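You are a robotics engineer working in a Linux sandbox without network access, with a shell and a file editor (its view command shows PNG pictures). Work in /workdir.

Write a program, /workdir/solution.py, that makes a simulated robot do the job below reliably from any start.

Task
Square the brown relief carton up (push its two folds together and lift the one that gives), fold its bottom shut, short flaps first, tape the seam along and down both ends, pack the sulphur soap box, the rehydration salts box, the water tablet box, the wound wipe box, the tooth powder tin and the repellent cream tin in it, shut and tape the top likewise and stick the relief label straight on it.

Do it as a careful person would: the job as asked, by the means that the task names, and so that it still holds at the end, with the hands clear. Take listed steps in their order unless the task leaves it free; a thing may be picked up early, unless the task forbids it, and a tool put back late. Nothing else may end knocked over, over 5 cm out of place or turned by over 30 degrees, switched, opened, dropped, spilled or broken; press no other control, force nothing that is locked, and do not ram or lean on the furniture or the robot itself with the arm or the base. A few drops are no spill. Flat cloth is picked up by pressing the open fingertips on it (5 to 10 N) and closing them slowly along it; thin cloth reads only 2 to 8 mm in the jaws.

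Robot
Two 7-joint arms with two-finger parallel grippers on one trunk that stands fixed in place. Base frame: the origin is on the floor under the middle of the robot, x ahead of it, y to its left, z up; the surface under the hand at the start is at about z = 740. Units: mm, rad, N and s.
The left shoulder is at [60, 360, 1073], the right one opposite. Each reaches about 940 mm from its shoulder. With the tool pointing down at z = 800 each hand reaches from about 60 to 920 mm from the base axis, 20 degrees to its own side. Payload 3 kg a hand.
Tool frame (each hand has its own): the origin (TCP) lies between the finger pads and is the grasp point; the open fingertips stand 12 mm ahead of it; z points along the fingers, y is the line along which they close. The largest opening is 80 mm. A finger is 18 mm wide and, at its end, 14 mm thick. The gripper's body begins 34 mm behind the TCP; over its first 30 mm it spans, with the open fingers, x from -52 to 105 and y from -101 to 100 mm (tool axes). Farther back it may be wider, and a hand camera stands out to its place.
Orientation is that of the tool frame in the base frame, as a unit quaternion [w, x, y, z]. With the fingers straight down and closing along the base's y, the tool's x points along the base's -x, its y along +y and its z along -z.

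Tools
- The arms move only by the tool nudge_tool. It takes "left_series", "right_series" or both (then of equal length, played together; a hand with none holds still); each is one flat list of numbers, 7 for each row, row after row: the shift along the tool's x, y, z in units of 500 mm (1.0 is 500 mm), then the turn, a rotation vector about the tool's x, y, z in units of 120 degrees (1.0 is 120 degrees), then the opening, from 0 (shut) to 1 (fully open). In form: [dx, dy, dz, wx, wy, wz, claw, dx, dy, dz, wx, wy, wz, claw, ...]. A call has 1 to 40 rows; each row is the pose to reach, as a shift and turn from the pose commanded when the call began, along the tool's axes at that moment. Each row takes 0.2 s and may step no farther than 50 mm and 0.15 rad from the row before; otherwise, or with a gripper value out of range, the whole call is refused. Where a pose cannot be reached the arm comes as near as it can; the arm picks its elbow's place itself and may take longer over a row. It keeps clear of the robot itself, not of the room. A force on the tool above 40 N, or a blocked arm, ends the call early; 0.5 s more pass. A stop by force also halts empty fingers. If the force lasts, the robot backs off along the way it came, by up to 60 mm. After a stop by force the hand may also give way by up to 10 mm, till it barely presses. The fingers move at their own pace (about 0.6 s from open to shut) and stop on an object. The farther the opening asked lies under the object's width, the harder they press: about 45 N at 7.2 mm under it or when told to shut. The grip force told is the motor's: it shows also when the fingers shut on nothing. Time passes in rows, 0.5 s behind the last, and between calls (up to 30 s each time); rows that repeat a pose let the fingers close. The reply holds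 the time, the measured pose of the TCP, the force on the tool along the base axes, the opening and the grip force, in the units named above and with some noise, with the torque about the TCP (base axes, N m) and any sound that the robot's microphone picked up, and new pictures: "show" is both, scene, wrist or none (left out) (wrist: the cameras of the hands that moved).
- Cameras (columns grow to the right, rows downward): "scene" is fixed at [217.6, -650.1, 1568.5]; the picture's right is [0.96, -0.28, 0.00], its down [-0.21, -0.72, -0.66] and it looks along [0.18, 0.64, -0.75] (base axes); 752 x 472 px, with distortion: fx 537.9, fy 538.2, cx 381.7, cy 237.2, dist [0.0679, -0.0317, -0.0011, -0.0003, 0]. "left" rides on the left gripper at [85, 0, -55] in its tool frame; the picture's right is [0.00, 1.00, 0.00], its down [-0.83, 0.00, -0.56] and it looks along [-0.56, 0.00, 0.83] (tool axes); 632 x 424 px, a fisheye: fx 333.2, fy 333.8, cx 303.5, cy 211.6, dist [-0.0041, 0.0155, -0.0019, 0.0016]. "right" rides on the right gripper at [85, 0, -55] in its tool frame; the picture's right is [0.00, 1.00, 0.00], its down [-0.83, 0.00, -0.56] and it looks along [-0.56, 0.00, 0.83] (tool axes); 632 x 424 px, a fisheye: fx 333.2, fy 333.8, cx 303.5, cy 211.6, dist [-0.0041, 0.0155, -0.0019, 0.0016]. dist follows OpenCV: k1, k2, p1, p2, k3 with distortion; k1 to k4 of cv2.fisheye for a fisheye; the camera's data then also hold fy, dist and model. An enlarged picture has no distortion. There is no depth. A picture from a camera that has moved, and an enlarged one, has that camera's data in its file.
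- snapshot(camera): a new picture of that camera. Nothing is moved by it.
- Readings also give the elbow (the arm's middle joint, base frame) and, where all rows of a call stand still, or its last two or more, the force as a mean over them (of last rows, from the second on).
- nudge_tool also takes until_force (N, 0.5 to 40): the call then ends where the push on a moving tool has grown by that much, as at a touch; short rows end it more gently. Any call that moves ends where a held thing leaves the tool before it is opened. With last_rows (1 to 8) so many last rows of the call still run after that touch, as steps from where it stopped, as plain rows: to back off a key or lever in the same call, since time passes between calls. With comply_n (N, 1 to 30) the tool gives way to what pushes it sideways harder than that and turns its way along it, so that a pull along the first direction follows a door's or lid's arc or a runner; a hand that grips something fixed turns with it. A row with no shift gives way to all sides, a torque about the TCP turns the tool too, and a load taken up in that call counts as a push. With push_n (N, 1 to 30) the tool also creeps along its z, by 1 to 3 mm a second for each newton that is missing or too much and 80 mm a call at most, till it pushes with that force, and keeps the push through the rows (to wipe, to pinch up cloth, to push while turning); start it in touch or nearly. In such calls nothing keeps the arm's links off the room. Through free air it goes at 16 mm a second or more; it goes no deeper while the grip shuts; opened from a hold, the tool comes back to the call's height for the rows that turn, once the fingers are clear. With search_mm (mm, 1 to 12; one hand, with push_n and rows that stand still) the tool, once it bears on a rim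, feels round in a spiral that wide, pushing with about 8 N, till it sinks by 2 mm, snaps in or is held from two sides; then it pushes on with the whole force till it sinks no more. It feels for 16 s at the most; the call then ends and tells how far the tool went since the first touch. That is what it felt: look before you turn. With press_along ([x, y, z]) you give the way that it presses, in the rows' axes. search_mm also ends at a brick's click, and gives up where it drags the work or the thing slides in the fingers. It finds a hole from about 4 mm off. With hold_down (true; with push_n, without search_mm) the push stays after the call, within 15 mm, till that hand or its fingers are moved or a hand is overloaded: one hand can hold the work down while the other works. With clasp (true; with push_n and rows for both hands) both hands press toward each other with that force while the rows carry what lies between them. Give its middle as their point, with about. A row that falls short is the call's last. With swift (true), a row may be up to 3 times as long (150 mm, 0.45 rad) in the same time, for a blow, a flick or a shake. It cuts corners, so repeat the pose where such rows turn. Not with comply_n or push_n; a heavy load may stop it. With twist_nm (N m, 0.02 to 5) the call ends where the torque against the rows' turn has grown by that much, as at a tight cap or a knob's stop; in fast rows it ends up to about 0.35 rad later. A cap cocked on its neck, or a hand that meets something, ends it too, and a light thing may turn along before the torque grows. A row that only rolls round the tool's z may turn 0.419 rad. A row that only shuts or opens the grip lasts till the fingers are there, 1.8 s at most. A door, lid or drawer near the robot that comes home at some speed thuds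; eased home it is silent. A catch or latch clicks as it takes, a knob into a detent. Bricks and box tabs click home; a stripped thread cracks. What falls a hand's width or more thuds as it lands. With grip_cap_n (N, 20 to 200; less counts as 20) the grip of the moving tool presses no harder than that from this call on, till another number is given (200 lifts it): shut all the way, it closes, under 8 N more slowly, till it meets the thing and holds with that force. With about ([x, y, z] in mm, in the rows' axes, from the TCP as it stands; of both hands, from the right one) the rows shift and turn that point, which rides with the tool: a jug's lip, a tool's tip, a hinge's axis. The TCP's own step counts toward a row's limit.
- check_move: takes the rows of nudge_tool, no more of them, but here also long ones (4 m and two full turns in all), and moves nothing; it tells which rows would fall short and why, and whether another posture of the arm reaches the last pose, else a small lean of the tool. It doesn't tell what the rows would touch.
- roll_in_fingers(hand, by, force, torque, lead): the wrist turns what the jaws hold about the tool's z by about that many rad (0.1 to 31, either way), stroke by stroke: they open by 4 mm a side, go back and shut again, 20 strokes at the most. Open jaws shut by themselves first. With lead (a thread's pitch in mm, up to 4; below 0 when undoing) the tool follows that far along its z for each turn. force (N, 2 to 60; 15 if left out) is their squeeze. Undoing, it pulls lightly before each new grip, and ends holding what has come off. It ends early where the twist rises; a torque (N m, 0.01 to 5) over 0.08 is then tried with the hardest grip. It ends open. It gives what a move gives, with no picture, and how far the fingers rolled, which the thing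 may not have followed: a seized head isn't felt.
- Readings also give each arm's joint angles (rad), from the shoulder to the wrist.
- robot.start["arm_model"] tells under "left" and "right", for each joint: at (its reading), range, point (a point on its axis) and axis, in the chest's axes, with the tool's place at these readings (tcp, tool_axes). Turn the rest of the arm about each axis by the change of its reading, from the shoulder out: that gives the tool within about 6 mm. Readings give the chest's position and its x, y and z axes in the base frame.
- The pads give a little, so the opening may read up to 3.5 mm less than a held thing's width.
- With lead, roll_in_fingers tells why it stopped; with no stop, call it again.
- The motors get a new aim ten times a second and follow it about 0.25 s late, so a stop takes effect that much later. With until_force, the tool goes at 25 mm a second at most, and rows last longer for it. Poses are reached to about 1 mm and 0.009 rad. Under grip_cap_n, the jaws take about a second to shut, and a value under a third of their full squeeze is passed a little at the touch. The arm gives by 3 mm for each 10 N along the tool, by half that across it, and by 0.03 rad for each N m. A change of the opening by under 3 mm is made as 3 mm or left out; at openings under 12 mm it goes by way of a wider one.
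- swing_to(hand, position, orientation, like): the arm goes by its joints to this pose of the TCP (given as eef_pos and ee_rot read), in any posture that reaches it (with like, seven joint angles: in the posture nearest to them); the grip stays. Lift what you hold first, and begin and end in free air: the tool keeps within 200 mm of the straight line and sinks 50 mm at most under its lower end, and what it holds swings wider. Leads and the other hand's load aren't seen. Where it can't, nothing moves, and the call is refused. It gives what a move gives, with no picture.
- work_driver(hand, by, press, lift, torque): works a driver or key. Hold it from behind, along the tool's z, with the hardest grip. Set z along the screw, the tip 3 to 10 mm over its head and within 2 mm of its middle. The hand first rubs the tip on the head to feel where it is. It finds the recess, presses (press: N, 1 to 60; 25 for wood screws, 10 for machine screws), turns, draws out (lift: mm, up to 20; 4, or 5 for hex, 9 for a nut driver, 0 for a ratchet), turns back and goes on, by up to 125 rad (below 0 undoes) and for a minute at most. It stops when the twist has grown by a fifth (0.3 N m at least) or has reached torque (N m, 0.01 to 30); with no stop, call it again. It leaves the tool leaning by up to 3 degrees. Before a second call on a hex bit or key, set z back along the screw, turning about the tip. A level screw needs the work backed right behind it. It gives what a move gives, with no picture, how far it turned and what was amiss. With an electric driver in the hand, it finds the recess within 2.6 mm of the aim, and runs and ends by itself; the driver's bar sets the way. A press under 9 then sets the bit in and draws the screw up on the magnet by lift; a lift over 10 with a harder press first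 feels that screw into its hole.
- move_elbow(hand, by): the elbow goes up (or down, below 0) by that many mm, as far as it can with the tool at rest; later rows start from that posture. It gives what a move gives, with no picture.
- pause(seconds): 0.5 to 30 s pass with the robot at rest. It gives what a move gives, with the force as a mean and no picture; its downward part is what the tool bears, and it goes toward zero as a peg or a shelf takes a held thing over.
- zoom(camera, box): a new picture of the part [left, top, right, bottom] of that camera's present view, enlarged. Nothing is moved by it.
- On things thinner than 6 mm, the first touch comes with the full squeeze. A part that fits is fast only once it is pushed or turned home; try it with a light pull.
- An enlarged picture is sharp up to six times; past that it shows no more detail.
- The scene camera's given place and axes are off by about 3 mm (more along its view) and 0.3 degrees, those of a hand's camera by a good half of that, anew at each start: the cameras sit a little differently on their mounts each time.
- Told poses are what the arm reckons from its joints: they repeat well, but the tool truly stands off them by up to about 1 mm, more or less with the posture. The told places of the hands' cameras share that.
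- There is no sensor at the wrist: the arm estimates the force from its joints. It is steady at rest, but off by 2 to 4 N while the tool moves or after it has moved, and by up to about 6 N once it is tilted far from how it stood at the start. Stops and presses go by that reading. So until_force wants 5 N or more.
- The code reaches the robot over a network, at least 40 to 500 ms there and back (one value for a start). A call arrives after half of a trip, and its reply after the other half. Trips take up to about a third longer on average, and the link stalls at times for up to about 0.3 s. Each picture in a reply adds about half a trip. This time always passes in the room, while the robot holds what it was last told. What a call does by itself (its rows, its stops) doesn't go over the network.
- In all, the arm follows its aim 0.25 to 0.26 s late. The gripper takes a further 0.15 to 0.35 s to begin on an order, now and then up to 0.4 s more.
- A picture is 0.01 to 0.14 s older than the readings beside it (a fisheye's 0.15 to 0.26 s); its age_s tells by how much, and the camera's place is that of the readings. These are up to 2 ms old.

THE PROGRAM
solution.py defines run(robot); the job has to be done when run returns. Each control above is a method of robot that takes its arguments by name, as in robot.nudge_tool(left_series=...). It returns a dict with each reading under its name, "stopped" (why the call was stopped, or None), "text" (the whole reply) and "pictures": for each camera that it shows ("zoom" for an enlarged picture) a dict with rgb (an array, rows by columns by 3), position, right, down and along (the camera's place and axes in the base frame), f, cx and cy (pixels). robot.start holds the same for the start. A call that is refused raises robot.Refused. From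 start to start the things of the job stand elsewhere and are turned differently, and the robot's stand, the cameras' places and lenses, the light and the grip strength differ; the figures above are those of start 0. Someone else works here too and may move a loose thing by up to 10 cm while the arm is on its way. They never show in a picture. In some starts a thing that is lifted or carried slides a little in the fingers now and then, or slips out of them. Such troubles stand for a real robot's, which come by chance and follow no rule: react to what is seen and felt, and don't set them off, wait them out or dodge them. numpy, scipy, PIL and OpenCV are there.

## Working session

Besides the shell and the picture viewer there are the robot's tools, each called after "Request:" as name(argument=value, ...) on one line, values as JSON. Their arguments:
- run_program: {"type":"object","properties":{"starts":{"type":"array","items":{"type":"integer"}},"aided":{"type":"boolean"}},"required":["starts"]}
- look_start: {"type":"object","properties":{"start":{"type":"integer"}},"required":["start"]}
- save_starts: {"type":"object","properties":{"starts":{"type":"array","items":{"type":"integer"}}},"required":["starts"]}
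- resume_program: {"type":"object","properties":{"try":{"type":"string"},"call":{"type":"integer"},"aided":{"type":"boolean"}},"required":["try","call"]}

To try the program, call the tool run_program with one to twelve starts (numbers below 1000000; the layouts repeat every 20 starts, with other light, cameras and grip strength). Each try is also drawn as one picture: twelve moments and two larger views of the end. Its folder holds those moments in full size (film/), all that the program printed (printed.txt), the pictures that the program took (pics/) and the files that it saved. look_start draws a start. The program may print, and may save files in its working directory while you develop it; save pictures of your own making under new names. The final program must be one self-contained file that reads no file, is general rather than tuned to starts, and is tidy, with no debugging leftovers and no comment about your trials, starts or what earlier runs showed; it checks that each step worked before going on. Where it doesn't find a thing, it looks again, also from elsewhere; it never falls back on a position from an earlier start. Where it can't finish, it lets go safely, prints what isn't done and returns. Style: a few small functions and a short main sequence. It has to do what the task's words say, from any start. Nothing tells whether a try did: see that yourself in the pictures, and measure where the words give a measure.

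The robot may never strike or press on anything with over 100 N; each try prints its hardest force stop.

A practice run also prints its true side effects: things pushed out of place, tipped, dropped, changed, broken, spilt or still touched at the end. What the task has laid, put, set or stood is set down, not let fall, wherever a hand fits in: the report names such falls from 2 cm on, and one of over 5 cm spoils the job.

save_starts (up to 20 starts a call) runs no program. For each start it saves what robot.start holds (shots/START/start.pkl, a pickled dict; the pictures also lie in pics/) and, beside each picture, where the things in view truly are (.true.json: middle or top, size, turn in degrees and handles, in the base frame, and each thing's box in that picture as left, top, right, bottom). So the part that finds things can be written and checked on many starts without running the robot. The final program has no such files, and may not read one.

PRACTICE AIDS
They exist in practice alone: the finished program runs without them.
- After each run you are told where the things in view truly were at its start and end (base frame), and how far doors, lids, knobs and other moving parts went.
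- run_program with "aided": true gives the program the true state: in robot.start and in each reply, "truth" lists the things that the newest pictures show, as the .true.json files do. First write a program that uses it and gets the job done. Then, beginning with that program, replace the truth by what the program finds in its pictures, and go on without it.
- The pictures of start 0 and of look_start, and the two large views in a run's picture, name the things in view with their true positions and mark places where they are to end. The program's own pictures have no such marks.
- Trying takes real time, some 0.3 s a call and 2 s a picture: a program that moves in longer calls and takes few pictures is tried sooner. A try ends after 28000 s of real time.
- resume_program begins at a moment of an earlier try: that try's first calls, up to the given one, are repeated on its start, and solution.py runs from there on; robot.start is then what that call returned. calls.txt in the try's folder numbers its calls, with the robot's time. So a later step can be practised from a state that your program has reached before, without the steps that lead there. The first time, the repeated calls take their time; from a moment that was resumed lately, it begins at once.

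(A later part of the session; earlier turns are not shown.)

```bash
cd /workdir; cat p/e_tape.py
```

```text
# ---------------------------------------------------------------- taping

ROLLER = vec(139, -52, 30)                  # in the gun's frame: nose, roll side, up
GUN_GRIP = vec(-45, -19.5, 30), rot(Y, -18) @ down(0)
SET_DOWN = (28, 0, 0), (72, 3, 42), (54, 20, -92), (50, 3, -40)     # height, pitch and roll, by quarter turns


def gun_grip(gun, up=0, opening=None):
    return gun(*GUN_GRIP[0]) + up * Z, gun.R @ GUN_GRIP[1], opening


def take_gun(arms, bench):
    """Grips the gun by its handle; the place where it first lay is its home."""
    for _ in range(4):
        gun = locate_gun(arms, bench)
        arms.travel("right", gun_grip(gun, 70, 60))
        seen = find_gun(arms.look("right"), near(gun, 150))
        if not seen or not alike(seen, gun, 9, 4):
            continue
        arms.go(right=gun_grip(gun, 45))
        if not arms.go(right=gun_grip(gun), step=5, until_force=12) and 19 < arms.grip("right") < 27:
            bench.gun_home = bench.gun_home or gun
            return
        arms.open("right", 60)
    raise Trouble("the tape gun could not be picked up")


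def handle_grip(gun, fallen):
    """Pose of the hand that has gripped the gun's handle from above as it had fallen."""
    R = rot(X, -90 * round(fallen.roll / 90)) @ rot(Y, np.clip(-fallen.pitch, -20, 20)) @ down(0)
    return gun(*vec(-108, -27.5, 0) - 3 * R[:, 2]), gun.R @ R, None


def drag_gun(arms, gun, to, blocks):
    """Slides a gun that leaves the hand no room toward a place, with the fingertips on its roll."""
    top = disc(gun, 52, (-25, 28))[:, 2].max() - TABLE
    pose = max((Place(*gun.o[:2], yaw).tips((0, 0, top + 8), down(0), 30) for yaw in range(0, 360, 15)),
               key=lambda pose: ease("right", pose, blocks))
    arms.travel("right", lifted(pose, 30))
    arms.go(right=pose, step=8)
    arms.press("right", 8)
    by = 150 * vec(*unit(to.o[:2] - gun.o[:2]), 0)
    arms.press("right", 8, [arms.shifted("right", by)], step=8)
    return Place(*(gun.o + by)[:2], 0)


def turn_gun(arms, gun, pose, to):
    """Picks the gun up and sets it down leaning, so that it settles a quarter turn nearer to lying flat."""
    arms.travel("right", lifted(pose, 70))
    arms.go(right=pose, step=5, until_force=10)
    if arms.grip("right") > 18:
        quarters = round(gun.roll / 90) % 4
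        arms.go(right=arms.shifted("right", 50 * Z), step=10)
        arms.travel("right", handle_grip(Place(*to.o[:2], to.yaw, 140, 0, 90 * quarters), gun))
        pose = handle_grip(Place(*to.o[:2], to.yaw, *SET_DOWN[quarters]), gun)
        arms.go(right=lifted(pose, 40), step=15)
        arms.go(right=pose, step=3, until_force=7)
    arms.open("right", 60)
    arms.go(right=arms.shifted("right", -60 * arms.aim["right"][1][:, 2]), step=10)
    return Place(*arms.aim["right"][0][:2], 0)


def tend_gun(arms, bench, gun):
    """Brings a fallen gun a step nearer to lying flat and free; gives where it has gone, or None if it lies so."""
    clear = Place(570, bench.right + 220, -45)
    blocks = [(Place(bench.back + dx, bench.label.o[1] - 340, 0), (200, 520, h)) for dx, h in ((40, 80), (70, 270))]
    blocks += [(Place(bench.front, bench.right - 170, 0), (2000, 200, 999))]
    blocks += [(bench.box, (2 * LONG, 2 * WIDE, bench.crease))] if bench.box else []
    at, R, _ = pose = handle_grip(gun, gun)
    turn = twist("right", pose)
    pose = at, rot(Z, np.clip(turn, -150, 150) - turn) @ R, 75
    if room(hand_points(pose), blocks) < 5 or not 300 < reach("right", at) < 780:
        return drag_gun(arms, gun, clear, blocks)
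    if gun.R[2, 2] < 0.95 or gun.z > 48 or abs(turn) > 100:
        return turn_gun(arms, gun, pose, clear)


def recover_gun(arms, bench):
    """Finds a gun that has fallen and brings it to lie flat where it can be gripped."""
    take_over(arms, "right")
    seam = [block(bench.box, (-LONG - 9, LONG + 9), (-40, 40), (0, bench.crease + 6))] if bench.box else []
    places = [bench.gun, Place(570, bench.right + 220, 0), bench.spot]
    for _ in range(14):
        pics = list(survey(arms, "right", places[0]))
        gun = find_fallen(pics, lambda p: bench.holds(p) & near(places[0], 380)(p), seam)
        if not gun or not near(places[0], 120)(gun.o):
            places = [Place(*gun.o[:2], 0), *places] if gun else places[1:] + places[:1]
            continue
        try:
            places.insert(0, tend_gun(arms, bench, gun))
        except Trouble as trouble:
            print("Trying again:", trouble)
            RETRY(trouble)
            withdraw(arms)
        if not places[0]:
            return Place(*gun(-34, -8, 0)[:2], wrap(gun.yaw))
    raise Trouble("the tape gun fell and could not be laid flat again")


def locate_gun(arms, bench):
    try:
        bench.gun = search(arms, "right", bench.gun, find_gun)
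    except Trouble:
        bench.gun = recover_gun(arms, bench)
    return bench.gun


def lay_gun(arms, bench, to, height):
    """The last part goes by touch, as the gun may have slid in the fingers."""
    arms.go(right=[gun_grip(to, height), gun_grip(to, 45)], step=30)
    arms.go(right=gun_grip(to, 1), step=5, until_force=8)
    arms.open("right", 60)
    bench.gun = to


def inland(bench, gun):
    """The gun is held high only here, as far from the bench's edge as the carton allows."""
    return Place(gun.o[0], max(gun.o[1], bench.spot.o[1] - 330), gun.yaw)


def use_gun(arms, bench, to, work=None):
    """Takes the gun up, works with it and lays it down at a place, unless it slips out on the way."""
    take_gun(arms, bench)
    try:
        arms.go(right=gun_grip(bench.gun, 45), step=10)
        if work:
            arms.go(right=gun_grip(inland(bench, bench.gun), 45), step=30, slack=ANY)
            work()
            arms.go(right=[gun_grip(inland(bench, bench.park), up) for up in (120, 45)], step=30)
        lay_gun(arms, bench, to, 45)
    except Slipped:
        arms.open("right", 60)
        bench.gun = Place(*arms.aim["right"][0][:2], 0)
        bench.gun = recover_gun(arms, bench)
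    except Trouble as trouble:
        print("The work with the tape gun was broken off:", trouble)
        RETRY(trouble)
        arms.go(left=arms.raised("left", 350), slack=ANY)
        arms.go(right=arms.shifted("right", vec(-20, -20, 90)), step=20, slack=ANY)
        lay_gun(arms, bench, to, 200)
    arms.go(right=arms.raised("right", 180))


def move_gun(arms, bench, to):
    for _ in range(5):
        if alike(locate_gun(arms, bench), to, 25, 12):
            return
        use_gun(arms, bench, to)
    raise Trouble("the tape gun could not be put in its place")


def roller_at(box, out, x, z, tilt, wind=0, y=0):
    """Hand pose that puts the roller over the seam; the handle leans by tilt toward -x.

    The handle gives in the fingers: the wrist is wound on to press the roller against an end wall,
    and the gun then stands farther out."""
    nose, side = vec(sin(tilt), 0, -cos(tilt)), vec(cos(tilt), 0, sin(tilt))
    R = box.R @ np.column_stack([nose, side, np.cross(nose, side)])
    return box(x, y, z) + R @ (GUN_GRIP[0] - ROLLER - out * X), R @ GUN_GRIP[1] @ rot(Z, wind), None


def hold(arms, box, at, R, opening):
    """The left fingertips come down on the carton's top and stay pressing."""
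    arms.go(left=box.tips(at + Z * 5, R, opening), step=15)
    arms.hold_down("left", 14)


def flatten(arms, box, top):
    """The right hand pushes both long flaps down; the left one takes over, leaning clear of the tape's way."""
    R, S = rot(Y, 20) @ down(180), rot(Z, -52) @ rot(Y, -30) @ down(0)
    arms.swing("left", box.tips((-64, 170, top + 100), S), [.5, .1, .5, 2.3, -.7, .5, 1.3])
    arms.go(right=[box.tips((80, -60, top + 170), R, 80), box.tips((80, 0, top + 90), R)],
            left=box.tips((-64, 160, top + 60), S, 70))
    arms.go(right=box.tips((80, 0, top + 3), R), step=12)
    arms.go(left=[box.tips((-64, 90, top + 30), S), box.tips((-64, 0, top + 25), S)])
    hold(arms, box, vec(-64, 0, top + 2), S, 70)
    arms.go(right=[box.tips((90, 0, top + 50), R), box.tips((90, -120, top + 150), R)])


def stroke(arms, box, top):
    """Rolls the tape up the far end, along the seam and down the near end, and cuts it."""
    def move(*way, step=6):
        arms.go(right=[roller_at(box, out, x, top + z, *rest) for x, z, *rest in way], step=step)

    def roll(*xs):
        arms.press("right", 8, [roller_at(box, out, x, top + 11, 3) for x in xs], step=8)
        REP(arms,box)
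        check(arms.width("right") < arms.held["right"] + 2, "the roller caught on the carton")
        return (arms.aim["right"][0] - roller_at(box, 0, xs[-1], top + 11, 3)[0])[2]

    out, wind = 0, 260 / arms.now["right_grip_force"]
    arms.go(right=arms.raised("right", 260))
    arms.swing("right", roller_at(box, 0, -30, top + 70, 0, y=-190), [-.8, .7, .6, 1.3, .6, 2.1, 1])
    move((100, 50, 0, 0, -60), (138, 30, 0), (138, -48, 0), step=30)
    move((126, -48, 0), *[(126, z, 0, wind) for z in (-48, -48, -10, -10)])
    REP(arms,box)
    out = 0.35 * wind
    move((124, -10, 0), (124, 2, 0), (119, 12, 0), (110, 17, 0), (99, 16, 2), (95, 13, 3))
    REP(arms,box)
    out = roll(*[95] * 6, 50)
    arms.go(left=[arms.shifted("left", 30 * Z), arms.shifted("left", box.R @ vec(35, 170, 100))])
    out = roll(-60)
    R = rot(X, -20) @ down(-90)
    arms.go(left=[box.tips((85, 150, top + 70), R, 30), box.tips((80, 30, top + 40), R)])
    hold(arms, box, vec(80, 30, top + 3), R, 30)
    out = roll(-104)
    short('  z',round(out,1),round(wind,1),arms.now["right_grip_force"])
    move(*[(-104, 15, tilt) for tilt in range(2, 63, 5)], step=20)
    move((-113, 15, 62), (-125, 13, 62), (-133, 3, 62), (-133, -11, 62), (-124, -11, 62))
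    REP(arms,box)
    move(*[(-124, z, 62, -wind) for z in (-11, -11, -46, -46)])
    REP(arms,box)
    for tilt in (58, 52, 47, 43, 40, 37, 34, 31, 27):
        askew = 2.6 * (arms.width("right") - arms.held["right"])
        move(*[(-117, -40, tilt, -askew)] * 2, step=12)
        REP(arms,box)
        if tilt < 45 and arms.last_heard("snap"):
            break
    move((-145, -40, 42), (-155, 30, 20), step=15)
    arms.go(left=[box.tips((80, 40, top + 50), R), box.tips((60, 200, top + 120), R)])
    move((-150, 30, 10, 0, -190), (-170, 90 - top, 0, 0, -260), step=40)


def tape_seen(pics, box, top):
    """The share of the far end, the seam and the near end on which the tape's redder colour shows."""
    def taped(pic, points):
        lines = [points + y * Y for y in (-48, -45, -42, -9, -6, -3, 6, 9, 12, 45, 48, 51)]
        hue, saturation, _ = sample(pic, box.points(lines))
        red = (saturation * (1 - wrap(hue) / 60)).reshape(4, 3, -1).mean(1)
        return np.minimum(red[1], red[2]) > (red[0] + red[3]) / 2 + 0.04

    tail = [vec(0, 0, top - z) for z in range(10, 40, 3)]
    seam = np.array([(x, 0, top) for x in range(-100, 101, 5)])
    return (taped(pics[0], tail + LONG * X).mean(), (taped(pics[0], seam) | taped(pics[1], seam)).mean(),
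            taped(pics[1], tail - LONG * X).mean())


def tape_shut(arms, bench):
    """Tapes the seam on top and lays the gun down, after the second seam where it lay at first."""
    top, gun_to = bench.crease + 3, bench.park if bench.crease == UPTURNED else bench.gun_home
    flatten(arms, bench.box, top)
    pics = [arms.look_from(right=pose)[0]
            for pose in (camera_pose(bench.box(0, 0, top), 130, 0, 340), view_pose(bench.box, "right"))]
    find_box(arms, bench, (90, 90, 90, 90), pics=pics)
    box = bench.box
    use_gun(arms, bench, gun_to, lambda: stroke(arms, box.moved(0, 5), top))
    ends = {h: camera_pose(box(s * 90, 0, top - 33), box.yaw - 50 - s * 88, 42, 400) for h, s in HANDS}
    pics = look_round(arms, ends)
    find_box(arms, bench, (80, 90, 80, 90), pics=pics)
    check(min(tape_seen(pics, bench.box, top)) > 0.8, "the tape does not lie as it should")


def park_gun(arms, bench):
    move_gun(arms, bench, bench.park)


def return_gun(arms, bench):
    move_gun(arms, bench, bench.gun_home)
```

```bash
cd /workdir; cat p/d_carton.py p/g_label.py p/h_main.py
```

```text
# ---------------------------------------------------------------- setting the carton up

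def drag_flat(arms, bench, to):
    """Slides the flat carton under two fingertips to where both hands have room."""
    for _ in range(4):
        flat = bench.flat = search(arms, "right", bench.flat.moved(0, -95), find_flat)
        if alike(flat, to, 14, 4):
            return flat
        a, b = flat(0, -95, 0), to(0, -95, 0)
        way = [Place(*(a + t * (b - a))[:2], flat.yaw * (1 - t * t)).tips((0, 0, 8), down(0), 80)
               for t in np.linspace(0, 1, 8)]
        arms.go(right=[lifted(way[0], 100), lifted(way[0], 12)])
        arms.press("right", 8, [STILL] * 12)
        arms.press("right", 8, [lifted(pose, arms.aim["right"][0][2] - pose[0][2]) for pose in way], step=10)
        bench.flat = to
    raise Trouble("the flat carton would not slide")


def at_folds(flat, left, right, z):
    return {"left": (flat(0, left, z), flat.R @ down(-90), 45), "right": (flat(0, right, z), flat.R @ down(90), 45)}


def lifting(flat, angle):
    """The left hand stops one fold while the right one pushes the other up on its arc."""
    nip = np.interp(angle, (10, 20), (3.3, 0))
    right = at_folds(flat, 0, nip - 105.5 - 0.38 * angle - 190 * cos(angle), max(16, 7 + 190 * sin(angle)))["right"]
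    return dict(at_folds(flat, 119 - nip, 0, 14.5), right=right)


def squeeze(arms, place):
    """The force with which the hands press toward each other along a place's y."""
    return (arms.force("left") - arms.force("right")) @ place.R[:, 1] / 2


def squeezing(flat, angle):
    """Both hands at the folds while the carton stands on the crease between them."""
    rise = np.degrees(np.arctan2(190 * sin(angle), 220 + 190 * cos(angle))) - 11
    lean, y = 0.3 * max(0, angle - 75), -110 - 0.35 * (angle - 30)
    left = vec(0, y + 220 * cos(rise) + 9 * cos(lean), 14 + 220 * sin(rise) - 9 * sin(lean))
    right = vec(0, y - 190 * cos(angle - rise) - 9 * cos(lean / 2), 7 + 190 * sin(angle - rise) - 9 * sin(lean / 2))
    return {"left": (flat(*left), flat.R @ rot(X, -lean) @ down(-90), 45),
            "right": (flat(*right), flat.R @ rot(X, lean / 2) @ down(90), 45)}


def press_flat(arms, tube, corner):
    way = [tube.tips((0, -2 * WIDE * cos(a), 2 * WIDE * sin(a) + 6), down(0), 80) for a in np.linspace(corner, 2, 12)]
    arms.go(right=[lifted(way[0], 60), *way, lifted(way[-1], 100)], step=15)


def square_up(arms, bench):
    """Pushes the two folds together and on past square, so that the carton stays open."""
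    flat = drag_flat(arms, bench, bench.opening)
    arms.both([at_folds(flat, 133, -323, z) for z in (220, 40)])
    arms.both([at_folds(flat, 133, -323, 16)], step=10)
    arms.both([lifting(flat, 2)], step=3)
    arms.both([lifting(flat, angle) for angle in range(4, 31, 2)])
    if squeeze(arms, flat) > 14:
        arms.both([lifting(flat, angle) for angle in range(28, 1, -2)] + [at_folds(flat, 133, -323, 16)])
        raise Trouble("the fold did not give")
    arms.both([squeezing(flat, angle) for angle in range(35, 124, 4)])
    arms.wait(30)
    arms.both([squeezing(flat, angle) for angle in range(118, 85, -4)])
    arms.go(left=arms.shifted("left", vec(0, 60, 60)), right=arms.shifted("right", vec(0, -40, 60)))
    tube, corner = find_tube(arms, flat)
    if corner < 71:
        press_flat(arms, tube, corner)
        raise Trouble("the carton did not stay square")


def clasp(box, half, z, roll=0, steep=False):
    """The right fingertips lie flat on one wall and turn it; a left fingertip is its pivot."""
    pitch, side, drop = (35, 25, 5) if steep else (12, 30, 0)
    R = rot(Z, -side) @ rot(X, pitch - 90) @ down(90)
    lean = np.interp(z, (140, 195), (20, 0)) * (roll == -180)
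    return {"left": box.tips(vec(0, half, z - drop) - R @ vec(9, -54, 0), R, 80),
            "right": box.tips((0, -half - 9 * sin(lean), z), rot(X, -lean) @ rot(Y, roll) @ rot(X, 90) @ down(-90), 60)}


def tumble(arms, box, to, half, heights, angle):
    """Lifts the carton between both hands and turns its near side up by the angle."""
    above = clasp(box, half + 70, 350, -angle)
    arms.swing("left", above["left"], [.5, .3, .3, 2.2, 2.3, .6, .4])
    arms.swing("right", above["right"], [.5, .4, -.7, 1.9, .9, 2, .4 - np.radians(angle)])
    arms.both([above, clasp(box, half + 30, heights[0], -angle)])
    arms.both([clasp(box, half - 6, heights[0], -angle)], step=5)
    check(squeeze(arms, box) > 6, "the carton is not between the hands")
    low = heights[1] < 120
    arms.both([clasp(b, half - 6, 195, -angle * part) for b, part in ((box, 1), (to, 0.75), (to, 0.5), (to, 0))]
              + [clasp(to, half - 6, max(120, heights[1] + 10), 0, steep) for steep in (False, low)], step=15)
    arms.both([clasp(to, half - 6, heights[1] - 2, 0, low)], step=5)
    arms.both([clasp(to, half + 20, heights[1], 0, low)], step=8)
    arms.both([clasp(to, half + 70, 350, 0, low)], slack=80)
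    arms.swing("right", view_pose(to, "right"), [.3, -.5, -.4, 2.2, 0, 1.5, -1.6])
    arms.swing("left", view_pose(to, "left"), [.8, -.5, .1, 2.2, 0, 1.2, 0])


def stand_bottom_up(arms, bench):
    x, y, _ = bench.spot.o
    tube, corner = find_tube(arms, bench.flat)
    tumble(arms, tube.moved(0, -135 * cos(corner) / sin(corner)), Place(x + 39, y, 0), LONG, (135, 141), 90)
    bench.crease = UPTURNED
    find_box(arms, bench, (0, 0, 0, 0), Place(x, y, 90))


def tuck_short_flaps(arms, bench):
    """Folds the bottom's short flaps far in, so that they spring back no more than to level."""
    def pushing(phi, lean, reach=42, out=0):
        poses = {}
        for h, s in HANDS:
            R = rot(X, -s * lean) @ down(0)
            at = vec(24, s * (LONG + 2 + out - reach * sin(phi)), UPTURNED + reach * cos(phi)) - s * 14 * R[:, 1]
            poses[h] = bench.box.moved(turn=-90).tips(at, R, 0)
        return poses

    way = [pushing(phi, np.interp(phi, (0, 66, 110, 125, 155), (75, 35, 35, 32, 14))) for phi in range(0, 156, 5)]
    arms.both([pushing(0, 40, 150, 60), pushing(0, 75, 42, 40)] + way[::3] + way[-1:])
    arms.wait(30)
    arms.both(way[:11:-3] + [pushing(30, 45, 60), pushing(0, 30, 150, 60)], slack=80)
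    find_box(arms, bench, (0, 90, 0, 90))
    check(min(bench.flaps[1::2]) > 60, "the short flaps did not stay folded")


def steer(arms, bench):
    """Pinches the left flap and slides the carton to where it can be taped."""
    def pinching(t, up, opening):
        place = Place(*(box.o + t * (to.o - box.o))[:2], box.yaw + t * (to.yaw - box.yaw))
        return place(0, WIDE - 1, bench.crease + 75 + up), place.R @ down(0), opening

    box, to = bench.box, bench.spot
    arms.go(left=arms.shifted("left", vec(0, 100, 0)), right=pinching(0, 110, 60))
    arms.go(right=pinching(0, 0, 60), step=20)
    check(arms.grip("right") > 0.8, "the flap was not between the fingers")
    arms.go(right=[pinching(t, 1, 0) for t in np.linspace(0, 1, 12)])
    arms.open("right", 60)
    arms.go(right=pinching(1, 80, 60))
    find_box(arms, bench, bench.flaps, to)
    check(alike(bench.box, to, 20, 8), "the carton did not follow the hand")


def on_flap(box, side, crease, phi, reach=58, lean=25, out=0, skew=0):
    """The fingertips on the outside of a flap that is folded in by phi; side 0 is the left wall."""
    R = rot(X, -lean)
    at = vec(0, (LONG if side % 180 else WIDE) + out - reach * sin(phi) + 3 * cos(phi),
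             crease + reach * cos(phi) + 5 * sin(phi)) + np.clip(90 - phi - lean, -9, 9) * R[:, 1]
    return box.moved(turn=side).tips(at, rot(Y, skew) @ R @ down(-90), 0 if skew else 50)


def on_long_flaps(box, crease, *how):
    return {"left": on_flap(box, 0, crease, *how), "right": on_flap(box, 180, crease, *how)}


def crease_long_flaps(arms, bench):
    """Keeps the long flaps down till their creases have set and lets them go."""
    arms.wait(30)
    way = (70,), (45,), (30, 80), (0, 170, 10, 40)
    arms.both([on_long_flaps(bench.box, bench.crease, *how) for how in way], slack=80)
    find_box(arms, bench, (55, 90, 55, 90))
    check(min(bench.flaps[::2]) > 35, "the long flaps did not stay folded")


def fold_long_flaps(arms, bench):
    arms.both([on_long_flaps(bench.box, UPTURNED, *how) for how in ((0, 170, 10, 40), (0, 62, 25, 30))])
    arms.both([on_long_flaps(bench.box, UPTURNED, phi) for phi in (*range(0, 91, 10), 93)])
    crease_long_flaps(arms, bench)


def turn_upright(arms, bench):
    """The carton is set down less askew, which keeps the right forearm off the leaflet."""
    to = Place(bench.spot.o[0] - 15, bench.spot.o[1], 10)
    tumble(arms, bench.box, to, WIDE, (117, 72), 180)
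    bench.crease = RIM
    find_box(arms, bench, (0, 0, 0, 0), to)


def splay_long_flaps(arms, bench):
    """Bends the top's long flaps out of the hand's way."""
    def splaying(phi, up=0):
        return {h: bench.box.tips((0, s * (85 + 70 * sin(phi)), RIM + 2 + 70 * cos(phi) + up),
                                  rot(X, -s * np.interp(phi, (0, 60), (14, 8))) @ down(-s * 90), 50) for h, s in HANDS}

    arms.both([splaying(10, 150), splaying(-7, 50)])
    arms.both([splaying(phi) for phi in (-7, *range(0, 101, 10))], step=15)
    arms.wait(25)
    arms.both([splaying(70), splaying(40), splaying(40, 100)], slack=80)
    find_box(arms, bench, SPLAYED)
    check(max(bench.flaps[::2]) < -45, "the long flaps did not stay open")


def fold_top(arms, bench):
    """Folds the short flaps, and holds them down while the long ones follow."""
    def on_short_flaps(phi, out=0, up=0):
        return {h: lifted(on_flap(box, -s * 90, RIM, phi, 60 - phi / 9, lean, out, -12), up)
                for (h, s), lean in zip(HANDS, (8, 0))}

    def fold(hand, side):
        outside = on_flap(box, side, RIM, -65, 85, out=20)
        arms.go(**{hand: [lifted(outside, 100), outside] + [
            on_flap(box, side, RIM, phi, np.interp(phi, (-65, 0), (85, 60)), np.interp(phi, (0, 40), (25, 38)))
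            for phi in (-65, *range(-60, 20, 10), *range(20, 90, 4))]})

    box = bench.box
    arms.both([on_short_flaps(0, 15, 90), on_short_flaps(0, 15), *map(on_short_flaps, (*range(0, 91, 10), 96))])
    arms.wait(15)
    arms.both([on_short_flaps(70), on_short_flaps(45), on_short_flaps(45, 20, 70)])
    R = rot(X, 10) @ down(90)
    arms.go(left=box.tips((0, 230, 260), down(-90)))
    arms.go(right=[box.tips((0, -45, 230), R, 80), box.tips((0, -45, 150), R)])
    arms.go(right=box.tips((0, -45, 85), R), step=8)
    arms.hold_down("right", 10, 10)
    fold("left", 0)
    arms.hold_down("left", 15, 15)
    arms.go(right=[box.tips((0, -55, 130), R), box.tips((0, -70, 220), R)])
    fold("right", 180)
    arms.go(right=on_flap(box, 180, RIM, 92, 60, 38))
    crease_long_flaps(arms, bench)


# ---------------------------------------------------------------- labelling

TOP = RIM + 2.5


def pinch(label, x, z, pitch, opening=None):
    """Left hand pose at the label's near end, one finger above it and one below."""
    return label.tips((x, 0, z), rot(Y, pitch - 90) @ down(-90), opening)


def turn_shut_carton(arms, bench):
    """A fingertip on each long wall turns the carton to the heading at which the left arm can label it."""
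    def pushers(turn, gap, z):
        b = box.moved(turn=turn)
        return {h: b.tips((20 + s * 55, s * (WIDE + 9 + gap), z), rot(X, -s * 10) @ down(-s * 90), 0) for h, s in HANDS}

    box = bench.box
    by = SEAM - 55 - box.yaw
    arms.both([pushers(0, 25, 220), pushers(0, 12, 68)])
    bench.box = box.moved(turn=by / 2)
    arms.both([pushers(turn, 0, 68) for turn in np.linspace(0, by, 15)], step=10)
    arms.both([pushers(by, 12, 68), pushers(by, 25, 220)], slack=80)
    find_box(arms, bench, (90, 90, 90, 90), box.moved(turn=by))
    check(alike(bench.box, box.moved(turn=by), 50, 12), "the carton did not turn")


def take_label(arms, label):
    label = search(arms, "left", label, find_label)
    arms.swing("left", pinch(label, -90, 220, 40), [.3, .3, .6, 2.4, -2, .8, .8])
    arms.go(left=[pinch(label, -80, 150, 40, 44), pinch(label, -60, 84, 40)])
    arms.go(left=pinch(label, -38, 84, 40), step=8)
    arms.go(left=pinch(label, -38, 90, 40, 20), step=8)
    arms.open("left", 12)
    arms.grip("left")
    arms.go(left=[pinch(label, -35, 105, 40), pinch(label, -25, 135, 40), pinch(label, -25, 190, 40)], step=6)
    white = share(arms.look("left")[0], "white", block(label, (-10, 40), (-25, 25), (75,)))
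    check(white < 0.4, "the label stayed on its feeder")


def lay_label(arms, label):
    """Lays the label's far end down, holds it there and lets the rest follow."""
    R = rot(Y, 28) @ down(180)
    arms.go(left=pinch(label, -6, TOP + 130, 42), right=label.tips((60, -300, 280), down(180), 50))
    arms.go(left=pinch(label, -6, TOP + 85, 42))
    arms.go(left=[pinch(label, x, TOP + z, 42) for x, z in ((-6, 72), (-20, 52), (-31, 28))], step=4)
    arms.go(right=[label.tips((70, -60, TOP + 130), R), label.tips((40, 0, TOP + 30), R)])
    arms.go(right=label.tips((38, 0, TOP + 8), R), step=8)
    arms.hold_down("right", 8)
    arms.open("left", 20)
    arms.go(left=pinch(label, -60, TOP + 42, 42), step=3)
    arms.go(left=[pinch(label, -110, TOP + 110, 42), pinch(label.moved(0, 200), -60, TOP + 200, 42)], slack=80)
    for x in (40, 15, -15, -42):
        arms.go(right=[arms.shifted("right", 15 * Z), label.tips((x, 0, TOP + 15), down(180), 44),
                       label.tips((x, 0, TOP + 3), down(180))], step=15)
        arms.press("right", 10)


def stick_label(arms, bench):
    goal = bench.box.moved(0, 46)
    take_label(arms, bench.label)
    lay_label(arms, goal)
    found = fit(carton_views(arms, bench.box), "white", label_shape(TOP), [(*goal.o[:2], goal.yaw)], (10, 10, 6))
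    check(found.match > 0.7 and alike(found.place, goal, 25, 6), "the label is not straight on the carton")


# ---------------------------------------------------------------- the job

STEPS = (("make room for the carton", make_room),
         ("lay the tape gun ready", park_gun),
         ("square the carton up", square_up),
         ("stand it bottom up", stand_bottom_up),
         ("fold the bottom's short flaps", tuck_short_flaps),
         ("turn it for taping", steer),
         ("fold the bottom's long flaps", fold_long_flaps),
         ("tape the bottom", tape_shut),
         ("lay the tape gun aside", park_gun),
         ("turn the carton upright", turn_upright),
         ("turn it for packing", steer),
         ("open its top", splay_long_flaps),
         ("pack the goods", pack),
         ("fold the top", fold_top),
         ("tape the top", tape_shut),
         ("put the tape gun back", return_gun),
         ("turn the carton for labelling", turn_shut_carton),
         ("stick the label on", stick_label))


def withdraw(arms):
    """Sets down what is still held and takes both hands up."""
    arms.sync()
    for hand in list(arms.held):
        with suppress(Trouble):
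            arms.go(**{hand: arms.shifted(hand, Z * (TABLE + TIP - arms.aim[hand][0][2]))}, step=5, until_force=6)
        arms.open(hand, min(80, arms.width(hand) + 20))
    for hand in SIDE:
        with suppress(Trouble):
            arms.go(**{hand: arms.raised(hand, 350)}, step=20, slack=ANY)


def start_afresh(arms, bench):
    withdraw(arms)
    for hand in "right", "left":
        rest(arms, hand)
    if bench.box:
        find_box(arms, bench, bench.flaps)


def attempt(arms, bench, step, tries=8):
    """Does a step; after trouble it withdraws, looks at the carton anew and tries again."""
    for done in range(tries):
        try:
            if done:
                start_afresh(arms, bench)
            return step(arms, bench)
        except Trouble as trouble:
            if done == tries - 1:
                raise
            print("Trying again:", trouble)
            RETRY(trouble)


def run(robot):
    arms, todo = Arms(robot), list(STEPS)
    try:
        bench = Bench(arms)
        while todo:
            attempt(arms, bench, todo[0][1])
            del todo[0]
    except (Trouble, robot.Refused) as trouble:
        withdraw(arms)
        print(f"Stopped: {trouble}. Not done: {', '.join(name for name, _ in todo)}.")
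```

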